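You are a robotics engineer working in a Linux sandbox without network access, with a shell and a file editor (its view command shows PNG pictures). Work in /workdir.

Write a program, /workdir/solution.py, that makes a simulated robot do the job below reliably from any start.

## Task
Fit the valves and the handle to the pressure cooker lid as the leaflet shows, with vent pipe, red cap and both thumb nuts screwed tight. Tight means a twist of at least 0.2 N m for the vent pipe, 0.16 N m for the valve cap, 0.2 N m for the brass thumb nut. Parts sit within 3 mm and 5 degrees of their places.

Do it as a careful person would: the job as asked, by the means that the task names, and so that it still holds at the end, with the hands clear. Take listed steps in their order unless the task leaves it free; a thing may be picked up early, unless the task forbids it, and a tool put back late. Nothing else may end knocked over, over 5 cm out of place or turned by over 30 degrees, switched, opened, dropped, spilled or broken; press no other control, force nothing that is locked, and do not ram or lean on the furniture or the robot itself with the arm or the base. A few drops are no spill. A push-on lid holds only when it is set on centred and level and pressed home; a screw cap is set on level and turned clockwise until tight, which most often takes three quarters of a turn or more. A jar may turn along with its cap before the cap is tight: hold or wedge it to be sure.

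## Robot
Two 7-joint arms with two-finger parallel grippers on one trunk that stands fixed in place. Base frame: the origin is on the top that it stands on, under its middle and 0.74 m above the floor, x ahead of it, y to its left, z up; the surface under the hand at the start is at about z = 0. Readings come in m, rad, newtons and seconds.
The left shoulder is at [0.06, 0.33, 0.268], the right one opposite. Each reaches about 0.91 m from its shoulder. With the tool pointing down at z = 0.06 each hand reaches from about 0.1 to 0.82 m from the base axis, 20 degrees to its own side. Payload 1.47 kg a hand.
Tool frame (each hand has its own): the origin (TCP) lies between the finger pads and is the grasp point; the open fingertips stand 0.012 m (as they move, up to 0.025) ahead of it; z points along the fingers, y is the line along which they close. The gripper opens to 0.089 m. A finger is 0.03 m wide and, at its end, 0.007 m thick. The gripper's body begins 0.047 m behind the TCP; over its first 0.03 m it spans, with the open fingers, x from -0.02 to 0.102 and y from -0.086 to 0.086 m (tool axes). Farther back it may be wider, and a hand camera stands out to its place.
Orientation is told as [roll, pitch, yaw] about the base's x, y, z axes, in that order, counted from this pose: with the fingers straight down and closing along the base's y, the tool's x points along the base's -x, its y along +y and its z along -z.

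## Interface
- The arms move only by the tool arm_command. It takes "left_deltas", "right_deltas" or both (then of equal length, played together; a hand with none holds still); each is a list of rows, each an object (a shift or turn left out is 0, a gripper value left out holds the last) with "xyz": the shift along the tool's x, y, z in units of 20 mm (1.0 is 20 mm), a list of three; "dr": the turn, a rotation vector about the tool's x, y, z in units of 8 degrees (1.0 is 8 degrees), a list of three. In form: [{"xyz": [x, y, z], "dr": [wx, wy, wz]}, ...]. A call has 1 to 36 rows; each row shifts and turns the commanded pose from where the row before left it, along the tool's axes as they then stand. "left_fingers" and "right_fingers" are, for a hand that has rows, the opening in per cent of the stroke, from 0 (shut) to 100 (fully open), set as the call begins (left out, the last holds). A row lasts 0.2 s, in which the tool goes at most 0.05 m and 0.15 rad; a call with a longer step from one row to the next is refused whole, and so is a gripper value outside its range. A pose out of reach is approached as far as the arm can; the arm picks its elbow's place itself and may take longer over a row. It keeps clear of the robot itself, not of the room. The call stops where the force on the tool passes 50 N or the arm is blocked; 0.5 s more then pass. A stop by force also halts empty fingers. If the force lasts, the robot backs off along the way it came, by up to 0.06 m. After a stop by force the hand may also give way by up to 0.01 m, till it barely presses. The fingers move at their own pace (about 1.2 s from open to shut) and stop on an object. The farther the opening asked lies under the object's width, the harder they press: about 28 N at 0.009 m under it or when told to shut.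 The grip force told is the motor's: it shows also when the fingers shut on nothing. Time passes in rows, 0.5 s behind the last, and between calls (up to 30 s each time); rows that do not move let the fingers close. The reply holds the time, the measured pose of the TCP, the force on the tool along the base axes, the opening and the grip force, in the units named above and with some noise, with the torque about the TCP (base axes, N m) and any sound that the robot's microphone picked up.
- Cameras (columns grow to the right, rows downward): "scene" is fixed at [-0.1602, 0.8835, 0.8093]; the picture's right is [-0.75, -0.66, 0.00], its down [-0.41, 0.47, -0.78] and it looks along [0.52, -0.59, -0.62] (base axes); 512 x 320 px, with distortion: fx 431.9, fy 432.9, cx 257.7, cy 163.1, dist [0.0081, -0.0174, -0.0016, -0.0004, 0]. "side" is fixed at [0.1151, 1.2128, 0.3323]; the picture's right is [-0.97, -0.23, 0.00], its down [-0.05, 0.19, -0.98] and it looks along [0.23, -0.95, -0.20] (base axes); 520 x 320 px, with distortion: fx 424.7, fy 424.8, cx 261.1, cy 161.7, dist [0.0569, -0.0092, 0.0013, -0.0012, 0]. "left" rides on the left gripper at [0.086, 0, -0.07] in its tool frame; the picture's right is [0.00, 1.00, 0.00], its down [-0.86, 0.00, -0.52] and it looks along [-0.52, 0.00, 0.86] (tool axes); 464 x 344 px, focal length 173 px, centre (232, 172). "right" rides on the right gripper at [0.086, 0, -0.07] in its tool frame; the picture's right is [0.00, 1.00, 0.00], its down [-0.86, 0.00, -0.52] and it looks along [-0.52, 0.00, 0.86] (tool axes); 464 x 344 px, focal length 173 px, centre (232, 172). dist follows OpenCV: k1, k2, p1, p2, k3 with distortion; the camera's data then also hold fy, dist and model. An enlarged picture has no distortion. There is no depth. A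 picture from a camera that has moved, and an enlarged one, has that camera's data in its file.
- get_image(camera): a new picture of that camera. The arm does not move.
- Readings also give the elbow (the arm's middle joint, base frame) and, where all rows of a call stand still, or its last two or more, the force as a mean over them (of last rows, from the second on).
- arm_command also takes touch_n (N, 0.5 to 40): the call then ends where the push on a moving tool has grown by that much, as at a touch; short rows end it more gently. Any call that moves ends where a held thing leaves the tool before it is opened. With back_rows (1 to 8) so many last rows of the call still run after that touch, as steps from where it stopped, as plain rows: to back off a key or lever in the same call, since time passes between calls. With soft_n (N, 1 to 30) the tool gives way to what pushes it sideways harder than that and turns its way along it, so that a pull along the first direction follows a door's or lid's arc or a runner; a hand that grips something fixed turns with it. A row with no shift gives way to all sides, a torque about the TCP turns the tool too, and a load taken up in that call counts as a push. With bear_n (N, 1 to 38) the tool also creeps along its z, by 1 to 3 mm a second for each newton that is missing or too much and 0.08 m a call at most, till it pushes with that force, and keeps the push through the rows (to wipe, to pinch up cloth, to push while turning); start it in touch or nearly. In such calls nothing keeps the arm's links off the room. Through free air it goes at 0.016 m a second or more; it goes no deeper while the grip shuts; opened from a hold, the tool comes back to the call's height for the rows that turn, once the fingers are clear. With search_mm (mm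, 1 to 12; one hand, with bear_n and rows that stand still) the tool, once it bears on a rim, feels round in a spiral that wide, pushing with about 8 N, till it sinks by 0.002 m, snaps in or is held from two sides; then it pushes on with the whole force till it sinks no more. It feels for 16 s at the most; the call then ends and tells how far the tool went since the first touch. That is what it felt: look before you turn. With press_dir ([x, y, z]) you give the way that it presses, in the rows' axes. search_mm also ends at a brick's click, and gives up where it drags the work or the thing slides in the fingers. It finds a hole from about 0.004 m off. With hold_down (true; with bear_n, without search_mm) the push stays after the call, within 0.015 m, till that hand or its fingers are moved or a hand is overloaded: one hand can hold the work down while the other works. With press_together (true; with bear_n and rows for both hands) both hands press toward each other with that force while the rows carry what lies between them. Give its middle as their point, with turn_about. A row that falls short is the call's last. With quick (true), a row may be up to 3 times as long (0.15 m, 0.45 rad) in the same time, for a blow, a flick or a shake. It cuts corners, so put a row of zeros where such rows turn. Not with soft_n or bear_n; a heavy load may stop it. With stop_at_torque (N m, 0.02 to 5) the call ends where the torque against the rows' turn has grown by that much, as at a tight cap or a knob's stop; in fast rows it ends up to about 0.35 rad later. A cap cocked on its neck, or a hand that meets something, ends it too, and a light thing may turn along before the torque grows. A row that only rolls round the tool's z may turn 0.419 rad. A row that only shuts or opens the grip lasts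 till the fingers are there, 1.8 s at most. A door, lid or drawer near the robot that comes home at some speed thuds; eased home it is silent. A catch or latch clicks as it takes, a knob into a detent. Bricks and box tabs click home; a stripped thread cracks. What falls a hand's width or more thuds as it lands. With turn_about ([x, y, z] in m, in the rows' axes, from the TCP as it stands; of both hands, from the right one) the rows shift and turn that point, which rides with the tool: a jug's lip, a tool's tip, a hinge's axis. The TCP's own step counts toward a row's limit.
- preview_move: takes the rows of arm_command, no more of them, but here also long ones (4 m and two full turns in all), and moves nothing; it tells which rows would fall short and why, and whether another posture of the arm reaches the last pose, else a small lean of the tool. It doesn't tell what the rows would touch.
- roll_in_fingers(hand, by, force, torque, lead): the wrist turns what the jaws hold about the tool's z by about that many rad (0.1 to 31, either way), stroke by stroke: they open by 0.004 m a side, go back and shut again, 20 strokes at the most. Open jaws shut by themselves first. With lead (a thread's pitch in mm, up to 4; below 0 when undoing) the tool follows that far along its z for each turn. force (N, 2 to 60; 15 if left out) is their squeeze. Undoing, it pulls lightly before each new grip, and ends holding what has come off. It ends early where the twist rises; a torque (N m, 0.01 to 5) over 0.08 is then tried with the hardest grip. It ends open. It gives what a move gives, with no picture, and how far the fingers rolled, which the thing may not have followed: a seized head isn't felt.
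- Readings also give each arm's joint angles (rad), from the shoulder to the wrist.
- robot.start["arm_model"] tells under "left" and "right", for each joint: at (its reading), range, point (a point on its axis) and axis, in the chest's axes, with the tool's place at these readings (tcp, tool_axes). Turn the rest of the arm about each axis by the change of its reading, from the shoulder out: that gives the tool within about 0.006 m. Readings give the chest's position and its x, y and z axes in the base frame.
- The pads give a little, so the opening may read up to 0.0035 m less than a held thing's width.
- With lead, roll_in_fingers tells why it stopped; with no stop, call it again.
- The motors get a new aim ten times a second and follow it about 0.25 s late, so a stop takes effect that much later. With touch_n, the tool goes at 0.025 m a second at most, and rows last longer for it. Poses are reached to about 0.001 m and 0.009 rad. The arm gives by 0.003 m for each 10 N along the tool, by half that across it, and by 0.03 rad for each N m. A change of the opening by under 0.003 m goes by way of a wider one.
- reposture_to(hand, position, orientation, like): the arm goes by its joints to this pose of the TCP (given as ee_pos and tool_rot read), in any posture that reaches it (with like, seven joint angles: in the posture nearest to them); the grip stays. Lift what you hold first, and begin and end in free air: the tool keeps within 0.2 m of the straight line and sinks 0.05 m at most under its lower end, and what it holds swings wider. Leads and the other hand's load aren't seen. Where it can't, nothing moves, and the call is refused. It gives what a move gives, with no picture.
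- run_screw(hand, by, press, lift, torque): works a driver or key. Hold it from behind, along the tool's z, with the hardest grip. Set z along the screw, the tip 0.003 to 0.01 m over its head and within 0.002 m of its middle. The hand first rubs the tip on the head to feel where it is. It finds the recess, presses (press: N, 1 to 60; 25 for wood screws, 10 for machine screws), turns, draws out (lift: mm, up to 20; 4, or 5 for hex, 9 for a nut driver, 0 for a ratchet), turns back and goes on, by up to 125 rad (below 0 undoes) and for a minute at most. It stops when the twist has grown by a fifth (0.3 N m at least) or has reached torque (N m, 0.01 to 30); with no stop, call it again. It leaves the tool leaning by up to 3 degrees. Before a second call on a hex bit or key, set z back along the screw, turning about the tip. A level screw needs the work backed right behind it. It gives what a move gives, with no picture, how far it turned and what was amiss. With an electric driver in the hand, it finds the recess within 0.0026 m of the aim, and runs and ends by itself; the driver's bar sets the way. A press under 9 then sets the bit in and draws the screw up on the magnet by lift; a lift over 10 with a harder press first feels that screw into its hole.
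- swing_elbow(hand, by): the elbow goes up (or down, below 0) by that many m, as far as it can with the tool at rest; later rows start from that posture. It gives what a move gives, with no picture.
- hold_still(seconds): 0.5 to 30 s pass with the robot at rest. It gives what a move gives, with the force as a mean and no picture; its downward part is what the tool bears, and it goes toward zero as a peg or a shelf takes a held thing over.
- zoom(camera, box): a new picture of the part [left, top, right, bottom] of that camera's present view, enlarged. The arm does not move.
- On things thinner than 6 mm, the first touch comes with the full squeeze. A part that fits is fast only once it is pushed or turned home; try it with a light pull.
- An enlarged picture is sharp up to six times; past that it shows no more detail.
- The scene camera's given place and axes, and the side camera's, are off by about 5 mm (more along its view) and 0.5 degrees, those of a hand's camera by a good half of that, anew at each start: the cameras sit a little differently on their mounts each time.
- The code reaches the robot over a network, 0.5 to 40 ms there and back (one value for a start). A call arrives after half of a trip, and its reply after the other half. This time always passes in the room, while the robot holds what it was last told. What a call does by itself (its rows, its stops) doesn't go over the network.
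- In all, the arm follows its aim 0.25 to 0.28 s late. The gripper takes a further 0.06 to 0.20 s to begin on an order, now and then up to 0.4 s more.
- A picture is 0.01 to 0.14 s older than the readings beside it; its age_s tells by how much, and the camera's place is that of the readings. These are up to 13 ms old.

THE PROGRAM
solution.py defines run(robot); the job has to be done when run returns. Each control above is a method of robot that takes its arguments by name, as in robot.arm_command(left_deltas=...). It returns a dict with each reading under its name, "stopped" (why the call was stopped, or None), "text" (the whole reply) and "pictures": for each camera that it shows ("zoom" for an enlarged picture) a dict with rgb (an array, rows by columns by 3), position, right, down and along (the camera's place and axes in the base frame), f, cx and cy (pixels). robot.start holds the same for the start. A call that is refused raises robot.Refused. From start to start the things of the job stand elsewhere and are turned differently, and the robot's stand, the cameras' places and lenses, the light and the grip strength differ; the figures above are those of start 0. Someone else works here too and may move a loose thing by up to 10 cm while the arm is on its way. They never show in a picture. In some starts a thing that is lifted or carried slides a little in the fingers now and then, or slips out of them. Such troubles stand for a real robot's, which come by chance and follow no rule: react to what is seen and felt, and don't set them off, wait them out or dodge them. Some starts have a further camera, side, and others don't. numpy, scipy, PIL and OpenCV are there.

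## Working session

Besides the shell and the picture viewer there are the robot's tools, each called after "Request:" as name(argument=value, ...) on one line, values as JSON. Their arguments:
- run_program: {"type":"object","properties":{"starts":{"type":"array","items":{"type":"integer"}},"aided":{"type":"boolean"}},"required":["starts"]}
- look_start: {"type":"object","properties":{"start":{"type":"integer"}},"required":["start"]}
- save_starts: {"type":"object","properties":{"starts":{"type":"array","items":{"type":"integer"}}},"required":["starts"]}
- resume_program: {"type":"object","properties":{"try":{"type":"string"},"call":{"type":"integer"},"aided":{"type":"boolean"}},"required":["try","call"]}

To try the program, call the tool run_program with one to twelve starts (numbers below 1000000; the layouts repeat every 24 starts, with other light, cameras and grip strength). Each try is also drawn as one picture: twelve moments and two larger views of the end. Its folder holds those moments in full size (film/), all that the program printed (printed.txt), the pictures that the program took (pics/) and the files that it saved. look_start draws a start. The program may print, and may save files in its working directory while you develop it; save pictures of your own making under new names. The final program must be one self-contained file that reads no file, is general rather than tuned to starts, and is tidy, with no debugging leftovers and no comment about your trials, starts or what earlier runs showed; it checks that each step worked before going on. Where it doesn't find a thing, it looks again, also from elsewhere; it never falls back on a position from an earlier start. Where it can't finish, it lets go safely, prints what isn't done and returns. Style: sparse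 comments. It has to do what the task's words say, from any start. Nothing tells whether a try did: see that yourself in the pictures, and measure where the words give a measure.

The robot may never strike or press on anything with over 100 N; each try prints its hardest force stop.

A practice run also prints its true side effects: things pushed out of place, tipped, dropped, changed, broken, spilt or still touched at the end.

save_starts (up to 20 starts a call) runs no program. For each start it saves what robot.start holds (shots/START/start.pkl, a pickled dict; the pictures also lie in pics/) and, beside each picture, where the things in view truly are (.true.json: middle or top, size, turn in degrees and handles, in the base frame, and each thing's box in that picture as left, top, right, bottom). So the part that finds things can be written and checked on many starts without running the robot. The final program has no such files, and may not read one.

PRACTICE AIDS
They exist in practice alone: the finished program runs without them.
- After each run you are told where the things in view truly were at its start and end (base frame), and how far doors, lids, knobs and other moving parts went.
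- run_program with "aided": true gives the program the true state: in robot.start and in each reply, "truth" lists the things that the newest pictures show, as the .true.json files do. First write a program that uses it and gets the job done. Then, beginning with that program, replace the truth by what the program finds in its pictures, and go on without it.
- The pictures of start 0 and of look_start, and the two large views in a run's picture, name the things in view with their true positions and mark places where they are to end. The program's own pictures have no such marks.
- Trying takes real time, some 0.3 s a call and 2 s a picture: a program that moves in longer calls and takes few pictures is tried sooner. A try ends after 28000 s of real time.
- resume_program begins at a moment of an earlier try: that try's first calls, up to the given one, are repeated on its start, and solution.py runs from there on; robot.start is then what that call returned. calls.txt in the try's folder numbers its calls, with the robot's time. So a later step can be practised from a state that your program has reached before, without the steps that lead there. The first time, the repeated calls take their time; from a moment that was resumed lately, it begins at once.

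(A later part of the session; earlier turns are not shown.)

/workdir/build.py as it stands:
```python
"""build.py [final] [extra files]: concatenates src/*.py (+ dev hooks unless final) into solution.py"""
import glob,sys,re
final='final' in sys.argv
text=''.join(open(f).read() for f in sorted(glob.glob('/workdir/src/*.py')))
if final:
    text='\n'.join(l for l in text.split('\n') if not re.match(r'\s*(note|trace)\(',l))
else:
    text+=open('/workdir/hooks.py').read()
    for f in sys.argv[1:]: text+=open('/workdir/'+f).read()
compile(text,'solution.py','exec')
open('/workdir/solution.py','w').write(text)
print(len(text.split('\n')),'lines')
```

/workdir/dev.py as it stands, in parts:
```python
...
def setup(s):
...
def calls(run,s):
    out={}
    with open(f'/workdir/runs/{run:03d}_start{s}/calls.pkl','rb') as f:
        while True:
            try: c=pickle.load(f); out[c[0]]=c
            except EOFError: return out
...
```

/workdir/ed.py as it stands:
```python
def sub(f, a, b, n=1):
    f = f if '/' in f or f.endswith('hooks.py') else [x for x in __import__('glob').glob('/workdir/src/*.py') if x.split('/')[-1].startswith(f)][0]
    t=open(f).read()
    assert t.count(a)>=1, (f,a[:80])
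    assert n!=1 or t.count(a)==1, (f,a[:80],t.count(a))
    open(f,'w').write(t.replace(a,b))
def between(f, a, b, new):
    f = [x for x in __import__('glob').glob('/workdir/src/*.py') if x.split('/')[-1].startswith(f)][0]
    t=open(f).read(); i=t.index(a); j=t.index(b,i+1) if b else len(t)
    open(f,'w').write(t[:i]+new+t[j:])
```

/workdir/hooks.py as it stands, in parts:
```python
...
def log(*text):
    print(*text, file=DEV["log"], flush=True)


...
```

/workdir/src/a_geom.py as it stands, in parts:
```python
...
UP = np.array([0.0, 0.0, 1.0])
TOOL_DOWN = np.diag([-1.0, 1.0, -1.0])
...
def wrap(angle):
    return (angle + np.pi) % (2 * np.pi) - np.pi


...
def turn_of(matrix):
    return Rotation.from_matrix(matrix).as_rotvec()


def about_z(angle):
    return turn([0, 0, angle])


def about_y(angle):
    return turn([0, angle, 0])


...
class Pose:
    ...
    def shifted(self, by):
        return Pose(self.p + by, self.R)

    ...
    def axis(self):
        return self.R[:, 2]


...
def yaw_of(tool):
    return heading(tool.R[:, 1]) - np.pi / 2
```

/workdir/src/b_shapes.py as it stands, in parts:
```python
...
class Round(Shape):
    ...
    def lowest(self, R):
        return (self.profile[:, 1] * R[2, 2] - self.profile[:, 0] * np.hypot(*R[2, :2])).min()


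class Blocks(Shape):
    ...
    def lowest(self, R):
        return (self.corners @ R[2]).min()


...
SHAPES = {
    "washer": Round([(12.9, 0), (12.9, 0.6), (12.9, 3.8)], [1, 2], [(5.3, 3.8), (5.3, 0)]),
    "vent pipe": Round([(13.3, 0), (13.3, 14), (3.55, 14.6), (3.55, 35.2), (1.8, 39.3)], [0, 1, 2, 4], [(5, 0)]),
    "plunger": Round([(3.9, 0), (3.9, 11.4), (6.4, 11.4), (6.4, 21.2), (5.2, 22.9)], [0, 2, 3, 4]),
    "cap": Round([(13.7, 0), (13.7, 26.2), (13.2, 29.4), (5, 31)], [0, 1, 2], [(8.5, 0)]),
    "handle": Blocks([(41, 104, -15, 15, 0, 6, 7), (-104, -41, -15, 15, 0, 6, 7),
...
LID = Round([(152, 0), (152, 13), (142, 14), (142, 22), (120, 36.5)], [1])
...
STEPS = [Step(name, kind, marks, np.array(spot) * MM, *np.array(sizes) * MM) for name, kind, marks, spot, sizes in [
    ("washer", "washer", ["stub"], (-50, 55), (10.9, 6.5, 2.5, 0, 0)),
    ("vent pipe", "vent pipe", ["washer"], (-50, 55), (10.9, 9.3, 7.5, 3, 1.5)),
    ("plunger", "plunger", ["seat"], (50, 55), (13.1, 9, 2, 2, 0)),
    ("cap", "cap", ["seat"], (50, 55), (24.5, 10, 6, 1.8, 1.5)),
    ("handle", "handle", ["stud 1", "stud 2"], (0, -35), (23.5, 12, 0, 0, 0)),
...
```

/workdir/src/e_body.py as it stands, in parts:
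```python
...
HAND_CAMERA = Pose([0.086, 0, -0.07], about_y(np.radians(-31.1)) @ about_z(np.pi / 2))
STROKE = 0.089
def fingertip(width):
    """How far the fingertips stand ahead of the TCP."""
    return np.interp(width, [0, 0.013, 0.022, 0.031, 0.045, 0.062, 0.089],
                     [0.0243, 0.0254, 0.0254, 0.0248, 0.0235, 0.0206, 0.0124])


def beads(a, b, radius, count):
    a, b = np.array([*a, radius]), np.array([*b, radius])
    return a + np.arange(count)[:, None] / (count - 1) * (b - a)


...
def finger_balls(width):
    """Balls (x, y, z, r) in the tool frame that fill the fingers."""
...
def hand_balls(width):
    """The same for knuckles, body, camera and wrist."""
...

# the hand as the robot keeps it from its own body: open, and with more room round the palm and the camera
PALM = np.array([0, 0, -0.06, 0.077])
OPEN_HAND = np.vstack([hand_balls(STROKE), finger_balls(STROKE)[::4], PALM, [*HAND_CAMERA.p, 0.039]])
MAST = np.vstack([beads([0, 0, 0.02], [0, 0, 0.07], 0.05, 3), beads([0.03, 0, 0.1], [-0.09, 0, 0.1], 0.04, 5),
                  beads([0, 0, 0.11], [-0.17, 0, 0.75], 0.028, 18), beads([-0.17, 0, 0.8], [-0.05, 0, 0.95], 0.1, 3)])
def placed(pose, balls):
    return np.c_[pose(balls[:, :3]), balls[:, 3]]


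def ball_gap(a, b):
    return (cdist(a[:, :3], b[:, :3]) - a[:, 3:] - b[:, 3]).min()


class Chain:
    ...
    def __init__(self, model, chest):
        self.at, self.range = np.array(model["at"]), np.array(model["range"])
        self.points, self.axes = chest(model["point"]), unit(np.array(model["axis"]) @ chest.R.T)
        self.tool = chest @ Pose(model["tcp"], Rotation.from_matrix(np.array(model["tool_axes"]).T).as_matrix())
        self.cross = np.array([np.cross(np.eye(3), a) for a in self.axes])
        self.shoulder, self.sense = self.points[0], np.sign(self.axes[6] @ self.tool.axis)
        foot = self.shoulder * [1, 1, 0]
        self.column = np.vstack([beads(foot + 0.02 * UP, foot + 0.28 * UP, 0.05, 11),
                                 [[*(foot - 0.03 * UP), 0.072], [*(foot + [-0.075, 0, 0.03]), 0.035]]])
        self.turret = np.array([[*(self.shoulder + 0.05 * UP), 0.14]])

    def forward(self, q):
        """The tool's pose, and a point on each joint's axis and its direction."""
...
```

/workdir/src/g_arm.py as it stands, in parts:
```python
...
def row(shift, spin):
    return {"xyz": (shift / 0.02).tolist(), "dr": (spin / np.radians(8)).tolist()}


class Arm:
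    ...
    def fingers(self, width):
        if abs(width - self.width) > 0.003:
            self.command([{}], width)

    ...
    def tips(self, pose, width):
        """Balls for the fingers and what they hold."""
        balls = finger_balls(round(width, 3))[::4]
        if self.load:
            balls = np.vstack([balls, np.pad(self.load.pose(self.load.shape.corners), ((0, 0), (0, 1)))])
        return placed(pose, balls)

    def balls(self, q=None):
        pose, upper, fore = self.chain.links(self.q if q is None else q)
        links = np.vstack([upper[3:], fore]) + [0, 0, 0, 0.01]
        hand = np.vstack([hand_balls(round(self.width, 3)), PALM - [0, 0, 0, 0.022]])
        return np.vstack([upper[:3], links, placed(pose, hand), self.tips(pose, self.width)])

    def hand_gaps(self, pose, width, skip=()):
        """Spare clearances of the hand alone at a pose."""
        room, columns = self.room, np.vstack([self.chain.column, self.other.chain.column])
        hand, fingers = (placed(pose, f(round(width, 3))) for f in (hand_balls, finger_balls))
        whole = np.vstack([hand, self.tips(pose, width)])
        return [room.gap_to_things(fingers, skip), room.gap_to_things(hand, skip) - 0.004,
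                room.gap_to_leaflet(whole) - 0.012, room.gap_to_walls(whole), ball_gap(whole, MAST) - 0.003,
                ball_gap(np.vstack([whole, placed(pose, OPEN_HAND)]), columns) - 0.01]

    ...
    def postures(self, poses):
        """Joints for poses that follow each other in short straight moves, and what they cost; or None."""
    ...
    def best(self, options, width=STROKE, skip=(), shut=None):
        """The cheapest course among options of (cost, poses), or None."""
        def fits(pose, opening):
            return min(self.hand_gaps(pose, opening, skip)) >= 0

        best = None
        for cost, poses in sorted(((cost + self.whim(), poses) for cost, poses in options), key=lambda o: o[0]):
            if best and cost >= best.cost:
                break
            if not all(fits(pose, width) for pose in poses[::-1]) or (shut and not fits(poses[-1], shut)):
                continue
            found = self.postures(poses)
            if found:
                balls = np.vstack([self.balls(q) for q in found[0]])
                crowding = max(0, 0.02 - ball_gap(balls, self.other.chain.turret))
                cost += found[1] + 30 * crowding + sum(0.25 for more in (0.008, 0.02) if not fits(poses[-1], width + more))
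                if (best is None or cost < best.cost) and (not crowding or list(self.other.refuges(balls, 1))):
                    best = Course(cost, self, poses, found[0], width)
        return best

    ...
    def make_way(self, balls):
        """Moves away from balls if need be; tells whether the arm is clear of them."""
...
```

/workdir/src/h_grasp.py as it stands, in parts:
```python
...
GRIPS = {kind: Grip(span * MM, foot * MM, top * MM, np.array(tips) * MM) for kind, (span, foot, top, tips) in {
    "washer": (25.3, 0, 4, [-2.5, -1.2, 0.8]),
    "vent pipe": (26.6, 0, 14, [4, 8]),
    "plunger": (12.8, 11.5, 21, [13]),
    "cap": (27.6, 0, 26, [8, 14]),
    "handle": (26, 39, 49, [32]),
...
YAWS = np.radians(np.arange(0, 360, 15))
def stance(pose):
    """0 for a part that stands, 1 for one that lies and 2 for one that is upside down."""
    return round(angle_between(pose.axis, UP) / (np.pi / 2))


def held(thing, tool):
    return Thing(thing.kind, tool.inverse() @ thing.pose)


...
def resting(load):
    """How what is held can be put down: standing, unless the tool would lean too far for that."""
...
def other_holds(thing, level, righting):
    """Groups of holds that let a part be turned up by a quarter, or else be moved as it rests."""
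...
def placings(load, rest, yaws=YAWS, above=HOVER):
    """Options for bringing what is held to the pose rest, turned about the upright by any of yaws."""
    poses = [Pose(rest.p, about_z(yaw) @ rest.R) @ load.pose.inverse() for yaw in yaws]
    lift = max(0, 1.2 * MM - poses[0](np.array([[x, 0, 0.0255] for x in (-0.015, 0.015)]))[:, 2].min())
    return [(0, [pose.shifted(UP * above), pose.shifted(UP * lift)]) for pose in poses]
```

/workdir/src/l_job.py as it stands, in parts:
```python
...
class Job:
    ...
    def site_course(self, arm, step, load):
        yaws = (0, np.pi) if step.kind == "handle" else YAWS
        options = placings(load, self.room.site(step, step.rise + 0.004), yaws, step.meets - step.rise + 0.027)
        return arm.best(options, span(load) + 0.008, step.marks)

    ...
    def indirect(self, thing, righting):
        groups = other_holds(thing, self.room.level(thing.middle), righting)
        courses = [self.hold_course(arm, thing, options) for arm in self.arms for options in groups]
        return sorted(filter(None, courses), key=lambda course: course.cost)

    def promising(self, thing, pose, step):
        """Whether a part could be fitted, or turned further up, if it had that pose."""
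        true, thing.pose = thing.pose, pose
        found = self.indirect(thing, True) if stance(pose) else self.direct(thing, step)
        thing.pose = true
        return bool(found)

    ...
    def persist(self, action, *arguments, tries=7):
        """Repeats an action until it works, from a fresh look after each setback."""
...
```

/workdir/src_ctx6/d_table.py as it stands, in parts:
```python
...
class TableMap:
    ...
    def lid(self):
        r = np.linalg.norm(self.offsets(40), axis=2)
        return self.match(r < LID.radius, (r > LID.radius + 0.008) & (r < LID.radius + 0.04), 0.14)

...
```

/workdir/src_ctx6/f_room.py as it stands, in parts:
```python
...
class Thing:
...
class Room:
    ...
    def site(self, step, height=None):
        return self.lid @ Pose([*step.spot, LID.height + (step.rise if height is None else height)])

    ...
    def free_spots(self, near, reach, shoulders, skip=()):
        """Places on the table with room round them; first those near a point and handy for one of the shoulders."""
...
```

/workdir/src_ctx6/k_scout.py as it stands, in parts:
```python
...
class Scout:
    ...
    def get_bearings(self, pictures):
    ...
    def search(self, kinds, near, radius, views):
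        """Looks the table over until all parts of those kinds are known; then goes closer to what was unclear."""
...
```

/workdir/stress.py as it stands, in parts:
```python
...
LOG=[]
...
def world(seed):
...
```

```bash
cd /workdir; cat > probe_col.py <<'E'

def run(robot):
    import re
    job = Job(robot)
    job.scout.get_bearings(robot.start["pictures"])
    left, right = job.arms
    out = []
    def limit(arm, column, az, lean, yaw, z):
        foot = column.chain.shoulder * [1, 1, 0]
        d = about_z(az) @ [1, 0, 0]
        R = about_z(az) @ about_y(np.radians(lean)) @ about_z(np.radians(yaw)) @ TOOL_DOWN
        first, start, best = Pose(foot + 0.19 * d + z * UP, R), arm.pose, None
        mid = Pose(foot + 0.27 * about_z(az * 0.6) @ [1, 0, 0] + 0.17 * UP, R)
        for way in 0, -1, 1:
            spin = wrap(yaw_of(mid) - arm.yaw) + way * 2 * np.pi
            if abs(spin) > 5: continue
            R1 = about_z(spin) @ start.R
            rows = [row(np.zeros(3), -UP * spin / 2)] * 2 + [row(R1.T @ (mid.p - start.p), turn_of(R1.T @ R)), row(R.T @ (first.p - mid.p), np.zeros(3))] + [row(R.T @ -d * 0.004, np.zeros(3))] * 32
            try:
                text = robot.preview_move(**{arm.side + "_deltas": rows})["text"]
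            except robot.Refused as e:
                text = "REF " + str(e)
            m = re.search(r"\(row (\d+): ([^;]*)", text)
            res = (int(m[1]), m[2]) if m else (99, text[:30])
            best = max(best or res, res)
            if best[0] > 4: break
        out.append((arm.side, column.side, round(np.degrees(az)), lean, yaw, z, round(arm.width * 1000), 190 - 4 * (best[0] - 4), best[1]))
    for width in STROKE, 0.042:
        right.fingers(width)
        for az in (0, 40, 80, -40):
            for lean, yaw, z in [(36, 180, 0.03), (36, 180, 0.06), (36, 180, 0.1), (36, 180, 0.17), (24, 180, 0.03), (24, 180, 0.064), (24, 167, 0.064), (24, 193, 0.064), (24, 150, 0.064), (24, 210, 0.064), (24, 120, 0.064), (24, 90, 0.064)][:12 if width == STROKE else 2]:
                limit(right, right, np.radians(az), lean, yaw, z)
    pickle.dump(out, open("col.pkl", "wb"))
E
python3 build.py probe_col.py; (OMP_NUM_THREADS=1 OPENBLAS_NUM_THREADS=1 nohup python3 stress.py 24 48 > st2.txt 2>&1 &)
```

```text
2237 lines
```

Request:
run_program(starts=[23])

```text
start 23: the program ran to its end; ended at 7 s after 94 calls; force stops 0; side effects: none; picture: runs/025_start23/film.png
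truly, at the start (base frame, m): cooker lid middle [0.357, -0.244, 0.03], turned 136.0 degrees; fibre washer middle [0.446, -0.445, 0.018], turned -38.0 degrees; pressure weight middle [0.657, -0.327, 0.019], turned -157.0 degrees; valve plunger middle [0.628, -0.497, 0.011], turned -42.0 degrees; lid handle middle [0.211, 0.055, 0.025], turned 114.0 degrees; vent pipe middle [0.566, -0.452, 0.02], turned -93.0 degrees; valve cap middle [0.415, -0.476, 0.024], turned 158.0 degrees; brass thumb nut middle [0.078, -0.241, 0.008], turned -117.0 degrees; brass thumb nut middle [0.129, -0.008, 0.008], turned -57.0 degrees; valve parts board middle [0.464, -0.494, 0.01], turned -38.0 degrees; leaflet middle [0.622, -0.056, 0.133], turned -42.0 degrees
truly, at the end (base frame, m): cooker lid middle [0.357, -0.244, 0.03], turned 136.0 degrees; fibre washer middle [0.446, -0.445, 0.018], turned -38.0 degrees; pressure weight middle [0.657, -0.327, 0.019], turned -157.0 degrees; valve plunger middle [0.628, -0.497, 0.011], turned -42.0 degrees; lid handle middle [0.211, 0.055, 0.025], turned 114.0 degrees; vent pipe middle [0.566, -0.452, 0.02], turned -93.0 degrees; valve cap middle [0.415, -0.476, 0.024], turned 158.0 degrees; brass thumb nut middle [0.078, -0.241, 0.008], turned -117.0 degrees; brass thumb nut middle [0.129, -0.008, 0.008], turned -57.0 degrees; valve parts board middle [0.464, -0.494, 0.01], turned -38.0 degrees; leaflet middle [0.622, -0.056, 0.133], turned -42.0 degrees
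```

```bash
cd /workdir; python3 -c "
import pickle
d=pickle.load(open('runs/025_start23/col.pkl','rb'))
cur=None
for a,c,az,lean,yaw,z,w,r,t in d:
    if (az,w)!=cur: print(); print('az',az,'w',w,end=': '); cur=(az,w)
    print(f'({lean},{yaw},{z*1000:.0f})={r}'+('' if 'body' in t else ' '+t[:14]),end='  ')
"; cat st2.txt
```

```text
az 0 w 89: (36,180,30)=78  (36,180,60)=82  (36,180,100)=70  (36,180,170)=70  (24,180,30)=86  (24,180,64)=86  (24,167,64)=94  (24,193,64)=94  (24,150,64)=110  (24,210,64)=110  (24,120,64)=130  (24,90,64)=134  
az 40 w 89: (36,180,30)=194 the arm would   (36,180,60)=194 the arm would   (36,180,100)=194 the arm would   (36,180,170)=194 the arm would   (24,180,30)=194 the arm would   (24,180,64)=194 the arm would   (24,167,64)=194 the arm would   (24,193,64)=194 the arm would   (24,150,64)=194 the arm would   (24,210,64)=194 the arm would   (24,120,64)=194 the arm would   (24,90,64)=194 the arm would   
az 80 w 89: (36,180,30)=194 the arm would   (36,180,60)=194 the arm would   (36,180,100)=194 the arm would   (36,180,170)=194 the arm would   (24,180,30)=194 the arm would   (24,180,64)=194 the arm would   (24,167,64)=194 the arm would   (24,193,64)=194 the arm would   (24,150,64)=194 the arm would   (24,210,64)=194 the arm would   (24,120,64)=194 the arm would   (24,90,64)=194 the arm would   
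az -40 w 89: (36,180,30)=82  (36,180,60)=86  (36,180,100)=74  (36,180,170)=70  (24,180,30)=86  (24,180,64)=86  (24,167,64)=86  (24,193,64)=98  (24,150,64)=98  (24,210,64)=110  (24,120,64)=122  (24,90,64)=130  
az 0 w 42: (36,180,30)=90  (36,180,60)=102  
az 40 w 42: (36,180,30)=194 the arm would   (36,180,60)=194 the arm would   
az 80 w 42: (36,180,30)=194 the arm would   (36,180,60)=194 the arm would   
az -40 w 42: (36,180,30)=90  (36,180,60)=102  24 ok n=83 85s CAP; via; FIRST ; via
25 ok n=69 43s 
26 ok n=206 161s FIRST ; via; SECOND; via; the nut can't be brought into a good hold; via; the nut can't be brought into a good hold; via; the nut can't be brought into a good hold; via
27 ok n=97 71s PLUNGE; via; FIRST ; via; WEIGHT; via
28 ok n=69 31s 
```

```bash
cd /workdir; cat > /tmp/e1.py <<'E'
from ed import *
sub('e', '''# the hand as the robot keeps it from its own body: open, and with more room round the palm and the camera
PALM = np.array([0, 0, -0.06, 0.077])
OPEN_HAND = np.vstack([hand_balls(STROKE), finger_balls(STROKE)[::4], PALM, [*HAND_CAMERA.p, 0.039]])
''','''PALM = [0, 0, -0.06, 0.055]
OPEN_HAND = np.vstack([hand_balls(STROKE), [*HAND_CAMERA.p, 0.033]])
''')
sub('e', '''[[*(foot - 0.03 * UP), 0.072], [*(foot + [-0.075, 0, 0.03]), 0.035]]])''','''[[*(foot - 0.03 * UP), 0.072], [*(foot + 0.04 * UP), 0.064],
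                                  [*(foot + [-0.075, 0, 0.03]), 0.035]]])''')
sub('g', "PALM - [0, 0, 0, 0.022]", "PALM")
sub('g', '''                ball_gap(np.vstack([whole, placed(pose, OPEN_HAND)]), columns) - 0.01]''','''                min(ball_gap(fingers, columns) - 0.021, ball_gap(placed(pose, OPEN_HAND), columns) - 0.015,
                    ball_gap(whole, columns) - 0.01)]''')
E
PYTHONPATH=. python3 /tmp/e1.py; cat > t13.py <<'E'
from dev import *
import re
ok=[];badp=[]
for d in sorted(glob.glob('runs/021_*'))+sorted(glob.glob('runs/022_*')):
    run,s=map(int,re.findall(r'\d+',d)); room,arms=setup(s%24); A={a.side:a for a in arms}; C=calls(run,s); L=open(d+'/log.txt').read()
    bad={int(n) for n in re.findall(r'\[(\d+)\] t=.*would meet',L)}
    def g(a,q,w):
        pose=a.chain.forward(q)[0]; col=np.vstack([a.chain.column,a.other.chain.column])
        return round(1000*ball_gap(placed(pose,finger_balls(round(w,3))),col)),round(1000*ball_gap(placed(pose,OPEN_HAND),col))
    for n,(k,side,ctl,arg,r) in C.items():
        if ctl in('arm_command','reposture_to'):
            i=g(A[side],np.array(r[side+'_joint angles']),r[side+'_gripper_width'])
            if n in bad:
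                if not bad&set(range(n-4,n)): badp.append((s,n,i))
            elif not bad&set(range(n-3,n+4)) and (i[0]<21 or i[1]<15): ok.append((s,n,i))
    for l in L.split('\n'):
        m=re.search(r'\[(\d+)\] REFUSED (\w+).*? q=\[([^]]*)\].*? q=\[([^]]*)\] w=(\d+)',l)
        if m:
            i=g(A[m.group(2)],np.array(m.group(4).split(),float),int(m[5])/1000)
            if min(i)<50: badp.append((s,int(m[1]),i))
print('bad',badp); print('ok but forbidden',ok)
room,arms=setup(23); a=arms[1]; out=[]
for _,_,az,lean,yaw,z,w,r,t in pickle.load(open('runs/025_start23/col.pkl','rb')):
    if 'body' in t and r<190:
        az=np.radians(az); pose=Pose(a.chain.shoulder*[1,1,0]+about_z(az)@[r/1000,0,z],about_z(az)@about_y(np.radians(lean))@about_z(np.radians(yaw))@TOOL_DOWN)
        out.append((round(1000*ball_gap(placed(pose,finger_balls(w/1000)),a.chain.column)),round(1000*ball_gap(placed(pose,OPEN_HAND),a.chain.column))))
print(out)
E
python3 t13.py
```

```text
bad [(0, 279, (35, 14)), (15, 490, (31, 12)), (15, 545, (35, 11)), (15, 571, (31, 13)), (22, 10, (25, 11)), (23, 436, (3, 30)), (23, 412, (16, 28)), (23, 525, (16, 28)), (23, 579, (21, 30)), (23, 602, (17, 29)), (23, 663, (19, 31)), (5, 595, (20, 24))]
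ok but forbidden [(0, 272, (52, 13)), (0, 273, (42, 13)), (0, 310, (49, 14)), (22, 196, (70, 13)), (23, 544, (17, 30)), (23, 545, (17, 30)), (23, 546, (4, 30)), (23, 602, (18, 30)), (7, 318, (18, 53)), (7, 418, (15, 52)), (7, 450, (16, 53)), (7, 481, (17, 51)), (7, 513, (16, 51)), (7, 541, (19, 51)), (7, 571, (20, 53)), (7, 606, (18, 55))]
[(11, 14), (16, 18), (18, 5), (18, 6), (19, 0), (20, 1), (17, 10), (17, 10), (20, 34), (20, 34), (22, 36), (25, 27), (14, 18), (19, 22), (21, 9), (18, 6), (19, 0), (20, 1), (11, 3), (21, 14), (10, 22), (20, 34), (15, 28), (21, 23), (7, 26), (16, 38), (7, 26), (16, 38)]
```

```bash
cd /workdir; cat > probe_col.py <<'E'

def run(robot):
    import re
    job = Job(robot)
    job.scout.get_bearings(robot.start["pictures"])
    left, right = job.arms
    out = []
    foot = right.chain.shoulder * [1, 1, 0]
    left.make_way(np.array([[0.2, -0.2, 0.2, 0.35]]))
    right.fingers(0.033)
    def preview(arm, poses, steps):
        start, mid = arm.pose, poses[0]
        best = None
        for way in 0, -1, 1:
            spin = wrap(yaw_of(mid) - arm.yaw) + way * 2 * np.pi
            if abs(spin) > 5: continue
            R1, R = about_z(spin) @ start.R, mid.R
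            rows = [row(np.zeros(3), -UP * spin / 2)] * 2 + [row(R1.T @ (mid.p - start.p), turn_of(R1.T @ R)), row(R.T @ (poses[1].p - mid.p), np.zeros(3))] + [row(R.T @ (poses[2].p - poses[1].p) / steps, np.zeros(3))] * steps
            text = robot.preview_move(**{arm.side + "_deltas": rows})["text"]
            m = re.search(r"\(row (\d+): ([^;]*)", text)
            res = (int(m[1]), m[2]) if m else (99, "ok")
            best = max(best or res, res)
            if best[0] > 4: break
        return best
    for az in (0, 40, 80, -80):
        for z in 0.02, 0.035, 0.05, 0.065, 0.08, 0.11:
            a = np.radians(az); d = about_z(a) @ [1, 0, 0]
            R = about_z(a) @ about_y(np.radians(48)) @ about_z(np.pi) @ TOOL_DOWN
            n, why = preview(right, [Pose(foot + 0.27 * about_z(a * 0.6) @ [1, 0, 0] + 0.17 * UP, R), Pose(foot + 0.134 * d + z * UP, R), Pose(foot + 0.07 * d + z * UP, R)], 32)
            out.append(("r", az, z, 134 - 2 * (n - 4), why))
    nut = Thing("nut", Pose([0.078, -0.241, 0]))
    cols = right.chain.column
    rated = []
    for g in other_holds(nut, 0, False):
        for cost, poses in g:
            gap = min(ball_gap(placed(poses[1].shifted(UP * h), finger_balls(0.033)), cols) for h in np.arange(0, 0.07, 0.005))
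            if ball_gap(placed(poses[1], OPEN_HAND), cols) > 0.012 and right.postures(poses):
                rated.append((gap, cost, poses))
    for gap, cost, poses in sorted(rated, key=lambda r: -r[0])[:24]:
        n, why = preview(right, [Pose([0.2, -0.13, 0.17], poses[0].R), poses[0], poses[1]], 28)
        out.append(("h", round(gap * 1000), round(cost, 1), (poses[1].p * 1000).round(), poses[1].axis.round(2), n, why))
    pickle.dump(out, open("col.pkl", "wb"))
E
python3 build.py probe_col.py; cat st2.txt
```

```text
2247 lines
24 ok n=83 85s CAP; via; FIRST ; via
25 ok n=69 43s 
26 ok n=206 161s FIRST ; via; SECOND; via; the nut can't be brought into a good hold; via; the nut can't be brought into a good hold; via; the nut can't be brought into a good hold; via
27 ok n=97 71s PLUNGE; via; FIRST ; via; WEIGHT; via
28 ok n=69 31s 
29 ok n=97 145s VENT P; via; CAP; via; SECOND; via
30 ok n=70 31s 
31 ok n=86 57s FIRST ; via
32 ok n=76 58s VENT P; via; FIRST ; via
```

Request:
run_program(starts=[23])

```text
start 23: the program ran to its end; ended at 11 s after 91 calls; force stops 0; side effects: none; picture: runs/026_start23/film.png
truly, at the start (base frame, m): cooker lid middle [0.357, -0.244, 0.03], turned 136.0 degrees; fibre washer middle [0.446, -0.445, 0.018], turned -38.0 degrees; pressure weight middle [0.657, -0.327, 0.019], turned -157.0 degrees; valve plunger middle [0.628, -0.497, 0.011], turned -42.0 degrees; lid handle middle [0.211, 0.055, 0.025], turned 114.0 degrees; vent pipe middle [0.566, -0.452, 0.02], turned -93.0 degrees; valve cap middle [0.415, -0.476, 0.024], turned 158.0 degrees; brass thumb nut middle [0.078, -0.241, 0.008], turned -117.0 degrees; brass thumb nut middle [0.129, -0.008, 0.008], turned -57.0 degrees;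 valve parts board middle [0.464, -0.494, 0.01], turned -38.0 degrees; leaflet middle [0.622, -0.056, 0.133], turned -42.0 degrees
truly, at the end (base frame, m): cooker lid middle [0.357, -0.244, 0.03], turned 136.0 degrees; fibre washer middle [0.446, -0.445, 0.018], turned -38.0 degrees; pressure weight middle [0.657, -0.327, 0.019], turned -157.0 degrees; valve plunger middle [0.628, -0.497, 0.011], turned -42.0 degrees; lid handle middle [0.211, 0.055, 0.025], turned 114.0 degrees; vent pipe middle [0.566, -0.452, 0.02], turned -93.0 degrees; valve cap middle [0.415, -0.476, 0.024], turned 158.0 degrees; brass thumb nut middle [0.078, -0.241, 0.008], turned -117.0 degrees; brass thumb nut middle [0.129, -0.008, 0.008], turned -57.0 degrees; valve parts board middle [0.464, -0.494, 0.01], turned -38.0 degrees; leaflet middle [0.622, -0.056, 0.133], turned -42.0 degrees
```

```bash
cd /workdir; python3 -c "
import pickle
d=pickle.load(open('runs/026_start23/col.pkl','rb'))
for e in d:
    if e[0]=='r': print(e[1:4],'' if 'body' in e[4] else e[4][-12:],end='\n' if e[2]==0.11 else ' ')
    else: print(*e[1:-1],e[-1][-14:])
"
```

```text
(0, 0.02, 86)  (0, 0.035, 102)  (0, 0.05, 106)  (0, 0.065, 106)  (0, 0.08, 106)  (0, 0.11, 96) 
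(40, 0.02, 136) he other arm (40, 0.035, 136) he other arm (40, 0.05, 136) he other arm (40, 0.065, 136) he other arm (40, 0.08, 136) he other arm (40, 0.11, 136) he other arm
(80, 0.02, 136) he other arm (80, 0.035, 136) he other arm (80, 0.05, 136) he other arm (80, 0.065, 136) he other arm (80, 0.08, 136) he other arm (80, 0.11, 136) he other arm
(-80, 0.02, 72)  (-80, 0.035, 90)  (-80, 0.05, 96)  (-80, 0.065, 94)  (-80, 0.08, 94)  (-80, 0.11, 92) 
8 1.7 [  80. -233.   29.] [-0.19 -0.72 -0.67] 3  the other arm
8 2.4 [  80. -233.   29.] [-0.19 -0.72 -0.67] 3  the other arm
7 3.2 [  80. -234.   29.] [-0.19 -0.72 -0.67] 3  the other arm
5 1.7 [  78. -233.   29.] [-0.   -0.74 -0.67] 3  the other arm
5 2.4 [  78. -233.   29.] [-0.   -0.74 -0.67] 3  the other arm
5 1.3 [  79. -237.   30.] [-0.15 -0.57 -0.81] 3  the other arm
5 2.0 [  79. -237.   30.] [-0.15 -0.57 -0.81] 3  the other arm
5 2.8 [  79. -238.   31.] [-0.15 -0.57 -0.81] 3  the other arm
4 3.2 [  78. -234.   29.] [-0.   -0.74 -0.67] 3  the other arm
3 1.7 [  82. -234.   29.] [-0.37 -0.64 -0.67] 3  the other arm
3 2.4 [  82. -234.   29.] [-0.37 -0.64 -0.67] 3  the other arm
2 1.3 [  78. -237.   30.] [-0.   -0.59 -0.81] 99 ok
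2 2.0 [  78. -237.   30.] [-0.   -0.59 -0.81] 99 ok
2 2.8 [  78. -238.   31.] [-0.   -0.59 -0.81] 6 e robot's body
2 3.2 [  82. -235.   29.] [-0.37 -0.64 -0.67] 3  the other arm
0 1.3 [  80. -238.   30.] [-0.29 -0.51 -0.81] 3  the other arm
0 2.0 [  80. -238.   30.] [-0.29 -0.51 -0.81] 3  the other arm
-1 2.8 [  80. -238.   31.] [-0.29 -0.51 -0.81] 3  the other arm
-2 1.7 [  84. -235.   29.] [-0.53 -0.53 -0.67] 3  the other arm
-2 2.4 [  84. -235.   29.] [-0.53 -0.53 -0.67] 3  the other arm
-3 1.3 [  77. -237.   30.] [ 0.15 -0.57 -0.81] 4 e robot's body
-3 2.0 [  77. -237.   30.] [ 0.15 -0.57 -0.81] 4 e robot's body
-3 3.2 [  83. -236.   29.] [-0.53 -0.53 -0.67] 3  the other arm
-3 2.8 [  77. -238.   31.] [ 0.15 -0.57 -0.81] 4 e robot's body
```

```bash
cd /workdir; cat > /tmp/e1.py <<'E'
from ed import *
sub('e', '''[[*(foot - 0.03 * UP), 0.072], [*(foot + 0.04 * UP), 0.064],
                                  [*(foot + [-0.075, 0, 0.03]), 0.035]]])''','''beads(foot + [0.013, 0, 0.02], foot + [0.013, 0, 0.065], 0.05, 3),
                                 [[*(foot - 0.03 * UP), 0.072], [*(foot + [-0.075, 0, 0.03]), 0.035]]])''')
sub('g', '''                min(ball_gap(fingers, columns) - 0.021, ball_gap(placed(pose, OPEN_HAND), columns) - 0.015,
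                    ball_gap(whole, columns) - 0.01)]''','''                ball_gap(whole, columns) - 0.004, ball_gap(fingers, shafts) - 0.02,
                ball_gap(placed(pose, OPEN_HAND), shafts) - 0.012]''')
sub('g', '''        room, columns = self.room, np.vstack([self.chain.column, self.other.chain.column])
''','''        room, columns = self.room, np.vstack([self.chain.column, self.other.chain.column])
        shafts = columns[columns[:, 2] > 0]
''')
E
PYTHONPATH=. python3 /tmp/e1.py; sed -i 's/col=np.vstack(\[a.chain.column,a.other.chain.column\])/col=np.vstack([a.chain.column,a.other.chain.column]); col=col[col[:,2]>0]/; s/,a.chain.column))/,a.chain.column[:14]))/g; s/i\[0\]<21 or i\[1\]<15/i[0]<20 or i[1]<12/' t13.py; python3 t13.py; cat st2.txt
```

```text
bad [(0, 279, (35, 13)), (15, 490, (29, 12)), (15, 545, (31, 11)), (15, 571, (29, 12)), (22, 10, (25, 11)), (23, 436, (17, 30)), (23, 412, (16, 28)), (23, 525, (16, 28)), (23, 579, (21, 30)), (23, 602, (17, 29)), (23, 663, (19, 31)), (5, 595, (22, 24))]
ok but forbidden [(22, 157, (47, 10)), (23, 544, (17, 30)), (23, 545, (17, 30)), (23, 546, (18, 30)), (23, 602, (18, 30)), (7, 318, (18, 53)), (7, 418, (15, 52)), (7, 450, (16, 53)), (7, 481, (17, 51)), (7, 513, (16, 51)), (7, 606, (18, 55))]
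[(15, 14), (18, 18), (18, 5), (18, 6), (21, 0), (21, 1), (17, 10), (17, 10), (18, 34), (18, 34), (17, 36), (20, 27), (15, 18), (18, 22), (17, 9), (18, 6), (19, 0), (19, 1), (19, 3), (19, 14), (15, 22), (17, 34), (14, 28), (19, 23), (6, 26), (17, 38), (6, 26), (18, 38)]
24 ok n=83 85s CAP; via; FIRST ; via
25 ok n=69 43s 
26 ok n=206 161s FIRST ; via; SECOND; via; the nut can't be brought into a good hold; via; the nut can't be brought into a good hold; via; the nut can't be brought into a good hold; via
27 ok n=97 71s PLUNGE; via; FIRST ; via; WEIGHT; via
28 ok n=69 31s 
29 ok n=97 145s VENT P; via; CAP; via; SECOND; via
30 ok n=70 31s 
31 ok n=86 57s FIRST ; via
32 ok n=76 58s VENT P; via; FIRST ; via
33 ok n=74 41s VENT P; via
34 ok n=81 70s FIRST ; via
35 ok n=74 44s 
36 ok n=86 60s PLUNGE; via; HANDLE; via
37 ok n=164 153s PLUNGE; via; the plunger can't be brought into a good hold; via; SECOND; via
38 ok n=67 69s FIRST ; via
39 ok n=106 57s HANDLE; via; blocked; the left arm can't make way; SECOND; via
```

```bash
cd /workdir; cat > /tmp/e1.py <<'E'
from ed import *
sub('g', "shafts) - 0.012]", "shafts) - 0.014]")
sub('g', '''                cost += found[1] + 30 * crowding + sum(0.25 for more in (0.008, 0.02) if not fits(poses[-1], width + more))
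''','''                narrow = sum(not fits(poses[-1], width + more) for more in (0.008, 0.02))
                cramped = max(0, 0.008 - min(self.hand_gaps(poses[-1], width, skip)[-2:]))
                cost += found[1] + 30 * crowding + 0.25 * narrow + 100 * cramped
''')
E
PYTHONPATH=. python3 /tmp/e1.py; cat > sv.py <<'E'
"""sv.py SEED FIRSTSTEP LASTSTEP: verbose stress of some steps"""
import sys
src=open('/workdir/stress.py').read().split("if __name__")[0]; exec(src)
job,bot=world(int(sys.argv[1])); room=job.room; k=int(sys.argv[2])
for st in STEPS[:k]:
    room.on_lid[st.name]=(SHAPES[st.kind],Pose([*st.spot,LID.height+st.rise])); room.loose.remove(next(t for t in room.loose if t.kind==st.kind))
_p=Job.plan
def plan2(s,thing,step):
    t0=time.time(); print(thing.kind,'at',(thing.middle*1000).round(),'axis',thing.pose.axis.round(2),end=' -> ',flush=True)
    c,place=_p(s,thing,step); print(c.arm.side,'cost',round(c.cost,1),'tool',c.poses[1].axis.round(2),'place',place and place[0],f'{time.time()-t0:.0f}s',flush=True); return c,place
Job.plan=plan2
for step in STEPS[k:int(sys.argv[3])+1]:
    try: job.persist(job.fit,step,tries=2)
    except Failed as e: print('FAILED',e)
print(LOG)
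E
export OMP_NUM_THREADS=1 OPENBLAS_NUM_THREADS=1; pkill -f stress.py; tail -n +17 st2.txt; (timeout 280 python3 sv.py 26 5 6 > a.txt 2>&1 &) ; timeout 280 python3 sv.py 37 2 2; sleep 20; cat a.txt
```

```text
plunger at [ 593. -147.    6.] axis [ 0.18 -0.98  0.  ] -> right cost 0.2 tool [ 0.  0. -1.] place [ 0.56 -0.2   0.  ] 7s
plunger at [ 549. -189.    6.] axis [0. 1. 0.] -> left cost 0.0 tool [ 0.  0. -1.] place [ 0.56 -0.2   0.  ] 9s
plunger at [ 549. -189.    6.] axis [0. 1. 0.] -> left cost 0.0 tool [ 0.  0. -1.] place [ 0.56 -0.2   0.  ] 9s
plunger at [ 549. -189.    6.] axis [0. 1. 0.] -> left cost 0.0 tool [ 0.  0. -1.] place [ 0.56 -0.2   0.  ] 9s
plunger at [ 549. -189.    6.] axis [0. 1. 0.] -> left cost 0.0 tool [ 0.  0. -1.] place [ 0.56 -0.2   0.  ] 10s
plunger at [ 549. -189.    6.] axis [0. 1. 0.] -> right cost 0.1 tool [ 0. -0. -1.] place [ 0.56 -0.2   0.  ] 9s
plunger at [ 566. -210.    6.] axis [-0.5  -0.87  0.  ] -> right cost 1.6 tool [ 0.32  0.56 -0.77] place [ 0.56 -0.2   0.  ] 2s
plunger at [ 560. -200.   11.] axis [ 0. -0.  1.] -> right cost 0.1 tool [-0.  0. -1.] place None 1s
['via', 'via', 'via', 'via', 'via', "the plunger can't be brought into a good hold", 'via', 'via']
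nut at [ 179. -156.   13.] axis [1.   0.05 0.  ] -> left cost 0.8 tool [-0.21 -0.01 -0.98] place [ 0.36 -0.38  0.  ] 7s
nut at [ 196. -229.    7.] axis [0. 0. 1.] -> left cost 1.3 tool [ 0.  0. -1.] place None 3s
nut at [ 349. -374.   13.] axis [-0.5   0.87  0.  ] -> left cost 0.4 tool [ 0.1  -0.18 -0.98] place [ 0.36 -0.38  0.  ] 11s
nut at [ 349. -374.   13.] axis [-0.5   0.87 -0.  ] -> left cost 0.4 tool [ 0.1  -0.18 -0.98] place [ 0.36 -0.38  0.  ] 11s
nut at [ 349. -374.   13.] axis [-0.5   0.87 -0.  ] -> left cost 0.4 tool [ 0.1  -0.18 -0.98] place [ 0.36 -0.38  0.  ] 11s
nut at [ 349. -374.   13.] axis [-0.5   0.87 -0.  ] -> left cost 0.4 tool [ 0.1  -0.18 -0.98] place [ 0.36 -0.38  0.  ] 11s
nut at [ 349. -374.   13.] axis [-0.5   0.87 -0.  ] -> left cost 0.4 tool [ 0.1  -0.18 -0.98] place [ 0.36 -0.38  0.  ] 11s
nut at [ 349. -374.   13.] axis [-0.5   0.87 -0.  ] -> 
```

```bash
cd /workdir; cat > t14.py <<'E'
import sys
src=open('/workdir/stress.py').read().split("if __name__")[0]; exec(src)
job,bot=world(int(sys.argv[1])); room=job.room; k=int(sys.argv[2]); step=STEPS[k]
for st in STEPS[:k]:
    room.on_lid[st.name]=(SHAPES[st.kind],Pose([*st.spot,LID.height+st.rise])); room.loose.remove(next(t for t in room.loose if t.kind==st.kind))
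thing=next(t for t in room.loose if t.kind==step.kind)
if len(sys.argv)>3:
    x,y,yaw=map(float,sys.argv[3:6]); R=about_z(np.radians(yaw))@about_y(np.pi/2); thing.pose=Pose(np.array([x,y,0])-R@thing.shape.middle,R); thing.pose.p[2]=-thing.shape.lowest(R)
self=job
usual = Thing(thing.kind, Pose(UP * (GRIPS[thing.kind].tips[0] + fingertip(0.025)), TOOL_DOWN))
fitters = [arm.chain.shoulder for arm in self.arms if arm.calibrated and self.site_course(arm, step, usual)]
spots = self.room.free_spots((thing.middle + self.room.site(step).p) / 2, thing.shape.reach, fitters, [thing])
print('lid',room.lid.p,'thing',thing.middle,len(fitters),'spots',np.array(spots)[:,:2].tolist())
for course in self.indirect(thing,bool(stance(thing.pose))):
    load=held(thing,course.poses[1]); print(course.arm.side,round(course.cost,2),course.poses[1].axis,'stance then',stance(resting(load)),end=': ')
    for spot in spots[:6]:
        rest=resting(load).shifted(spot); p=course.arm.best(placings(load,rest,YAWS),course.width,[thing])
        print(p and (round(p.cost,2),self.promising(thing, Pose(rest.p, p.poses[1].R @ load.pose.R), step)),end=' ')
        if not p: print((np.array(course.arm.hand_gaps(placings(load,rest,YAWS)[0][1][1],course.width,[thing]))*1000).round(1)[:2],end=' ')
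    print()
E
export OMP_NUM_THREADS=1 OPENBLAS_NUM_THREADS=1; pkill -f sv.py; (python3 t14.py 1 4 > a.txt 2>&1 &);  python3 t14.py 37 2 0.549 -0.189 90;  python3 t14.py 26 6 0.349 -0.374 120; sleep 3; cat a.txt
```

```text
lid [ 0.347 -0.129  0.   ] thing [ 0.549 -0.189  0.006] 2 spots [[0.56, -0.1999999999999995], [0.5000000000000001, -0.2799999999999996], [0.5800000000000001, -0.3999999999999997], [0.5200000000000001, -0.35999999999999965], [0.5800000000000001, -0.47999999999999976], [0.30000000000000004, -0.5199999999999998], [0.6200000000000001, -0.33999999999999964], [0.28, 0.18000000000000083], [0.26, 0.06000000000000072], [0.54, -0.5599999999999998], [0.44000000000000006, -0.5799999999999998], [0.3600000000000001, 0.2600000000000009], [0.3400000000000001, -0.5799999999999998], [0.32000000000000006, -0.4399999999999997], [0.5000000000000001, -0.6199999999999999], [0.12000000000000001, -0.13999999999999946], [0.4, -0.6399999999999999], [0.3600000000000001, 0.34000000000000097], [0.2, 6.661338147750939e-16], [0.6400000000000001, -0.4399999999999997], [0.32000000000000006, -0.33999999999999964], [0.4600000000000001, -0.6799999999999999], [0.16000000000000003, -0.05999999999999939], [0.16000000000000003, -0.1999999999999995], [0.2, 0.18000000000000083], [0.6200000000000001, -0.5399999999999998], [0.68, -0.37999999999999967], [0.5800000000000001, -0.6199999999999999], [0.54, -0.6799999999999999], [0.1, 0.1400000000000008], [0.68, -0.23999999999999955], [0.24000000000000002, -0.47999999999999976], [0.24000000000000002, 0.24000000000000088], [0.5000000000000001, -0.74], [0.30000000000000004, 0.30000000000000093], [0.26, -0.3999999999999997], [0.68, -0.4999999999999998], [0.30000000000000004, 0.400000000000001], [0.7200000000000001, -0.3199999999999996], [0.22000000000000003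, -0.2799999999999996], [0.7200000000000001, -0.4399999999999997], [0.7400000000000001, -0.1999999999999995], [0.66, -0.5999999999999999], [0.24000000000000002, 0.4600000000000011], [0.7600000000000001, -0.37999999999999967], [0.7800000000000001, -0.2799999999999996], [0.7200000000000001, -0.5599999999999998], [0.7600000000000001, -0.4999999999999998], [0.24000000000000002, 0.34000000000000097], [0.7800000000000001, -0.13999999999999946]]
left 1.92 [-0.    -0.643 -0.766] stance then 0: None [  2.2 -30.8] None [  2.2 -25.9] None [  2.2 -24.3] None [  2.2 -24.3] None [  2.2 -24.3] None [  2.2 -16.3] 
right 2.15 [-0.    -0.643 -0.766] stance then 0: None [  2.2 -30.8] None [  2.2 -25.9] None [  2.2 -24.3] None [  2.2 -24.3] None [  2.2 -24.3] None [  2.2 -16.3] 
lid [ 0.388 -0.136  0.   ] thing [ 0.349 -0.374  0.013] 2 spots [[0.3600000000000001, -0.37999999999999967], [0.4600000000000001, -0.33999999999999964], [0.5800000000000001, -0.2799999999999996], [0.3600000000000001, -0.45999999999999974], [0.6000000000000001, -0.1999999999999995], [0.26, 0.06000000000000072], [0.32000000000000006, -0.5199999999999998], [0.4, -0.5199999999999998], [0.32000000000000006, 0.10000000000000075], [0.6200000000000001, -0.33999999999999964], [0.16000000000000003, -0.13999999999999946], [0.26, 0.1400000000000008], [0.3600000000000001, -0.5799999999999998], [0.4600000000000001, -0.5599999999999998], [0.22000000000000003, 6.661338147750939e-16], [0.42000000000000004, -0.6199999999999999], [0.2, -0.1999999999999995], [0.18000000000000002, -0.05999999999999939], [0.2, 0.10000000000000075], [0.5000000000000001, -0.6199999999999999], [0.30000000000000004, -0.4199999999999997], [0.4600000000000001, -0.6799999999999999], [0.3600000000000001, 0.2800000000000009], [0.16000000000000003, 0.0400000000000007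], [0.66, -0.2799999999999996], [0.30000000000000004, -0.33999999999999964], [0.2, 0.18000000000000083], [0.14, 0.1400000000000008], [0.26, -0.47999999999999976], [0.30000000000000004, 0.22000000000000086], [0.66, -0.3999999999999997], [0.5800000000000001, -0.5999999999999999], [0.3400000000000001, 0.360000000000001], [0.54, -0.6799999999999999], [0.22000000000000003, -0.2799999999999996], [0.5000000000000001, -0.74], [0.7000000000000001, -0.33999999999999964], [0.7000000000000001, -0.21999999999999953], [0.6400000000000001, -0.5399999999999998], [0.24000000000000002, 0.2600000000000009], [0.24000000000000002, -0.37999999999999967], [0.6200000000000001, -0.6599999999999999], [0.28, 0.42000000000000104], [0.7400000000000001, -0.2799999999999996], [0.28, 0.32000000000000095], [0.7000000000000001, -0.4999999999999998], [0.2, -0.4399999999999997], [0.5800000000000001, -0.74], [0.68, -0.5999999999999999], [0.7400000000000001, -0.15999999999999948], [0.54, -0.8], [0.7800000000000001, -0.33999999999999964], [0.7800000000000001, -0.21999999999999953], [0.7400000000000001, -0.5599999999999998], [0.22000000000000003, 0.380000000000001], [0.7800000000000001, -0.4999999999999998]]
left 1.58 [ 0.321 -0.557 -0.766] stance then 0: None [  2.9 -16.3] None [  2.9 -16.3] None [  2.9 -20.5] None [  2.9 -16.3] None [  2.9 -30.8] None [  2.9 -16.3] 
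right 3.18 [ 0.321 -0.557 -0.766] stance then 0: None [  2.9 -16.3] None [  2.9 -16.3] None [  2.9 -20.5] None [  2.9 -16.3] None [  2.9 -30.8] None [  2.9 -16.3] 
lid [ 0.383 -0.241  0.   ] thing [ 0.043 -0.2    0.025] 2 spots [[0.54, -0.6599999999999999], [0.7600000000000001, -0.35999999999999965]]
left 1.75 [-0.525 -0.525 -0.669] stance then 0: None [25.2 10.1] None [25.2 10.1] 
left 1.9 [-0.416 -0.416 -0.809] stance then 0: None [25.7 35. ] None [25.7 35. ] 
left 1.94 [-0.147 -0.147 -0.978] stance then 0: None [28.4 63.1] None [28.4 63.1] 
left 2.16 [-0.288 -0.288 -0.914] stance then 0: None [26. 60.] None [26. 60.] 
left 2.2 [-0.288 -0.288 -0.914] stance then 0: None [26.  58.3] None [26.  58.3] 
right 2.28 [-0.525 -0.525 -0.669] stance then 0: (np.float64(0.05), True) (np.float64(0.12), True) 
left 2.32 [-0.147 -0.147 -0.978] stance then 0: None [28.4 63.1] None [28.4 63.1] 
right 2.33 [-0.416 -0.416 -0.809] stance then 0: (np.float64(0.04), True) (np.float64(0.14), True) 
left 2.64 [-0.416 -0.416 -0.809] stance then 0: None [25.7 56.6] None [25.7 56.6] 
left 2.87 [-0.525 -0.525 -0.669] stance then 0: None [25.2 43.9] None [25.2 43.9] 
left 3.08 [ 0.  0. -1.] stance then 0: None [30.4 63.4] None [30.4 63.4] 
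right 3.18 [-0.288 -0.288 -0.914] stance then 0: (np.float64(0.0), True) (np.float64(0.18), True) 
```

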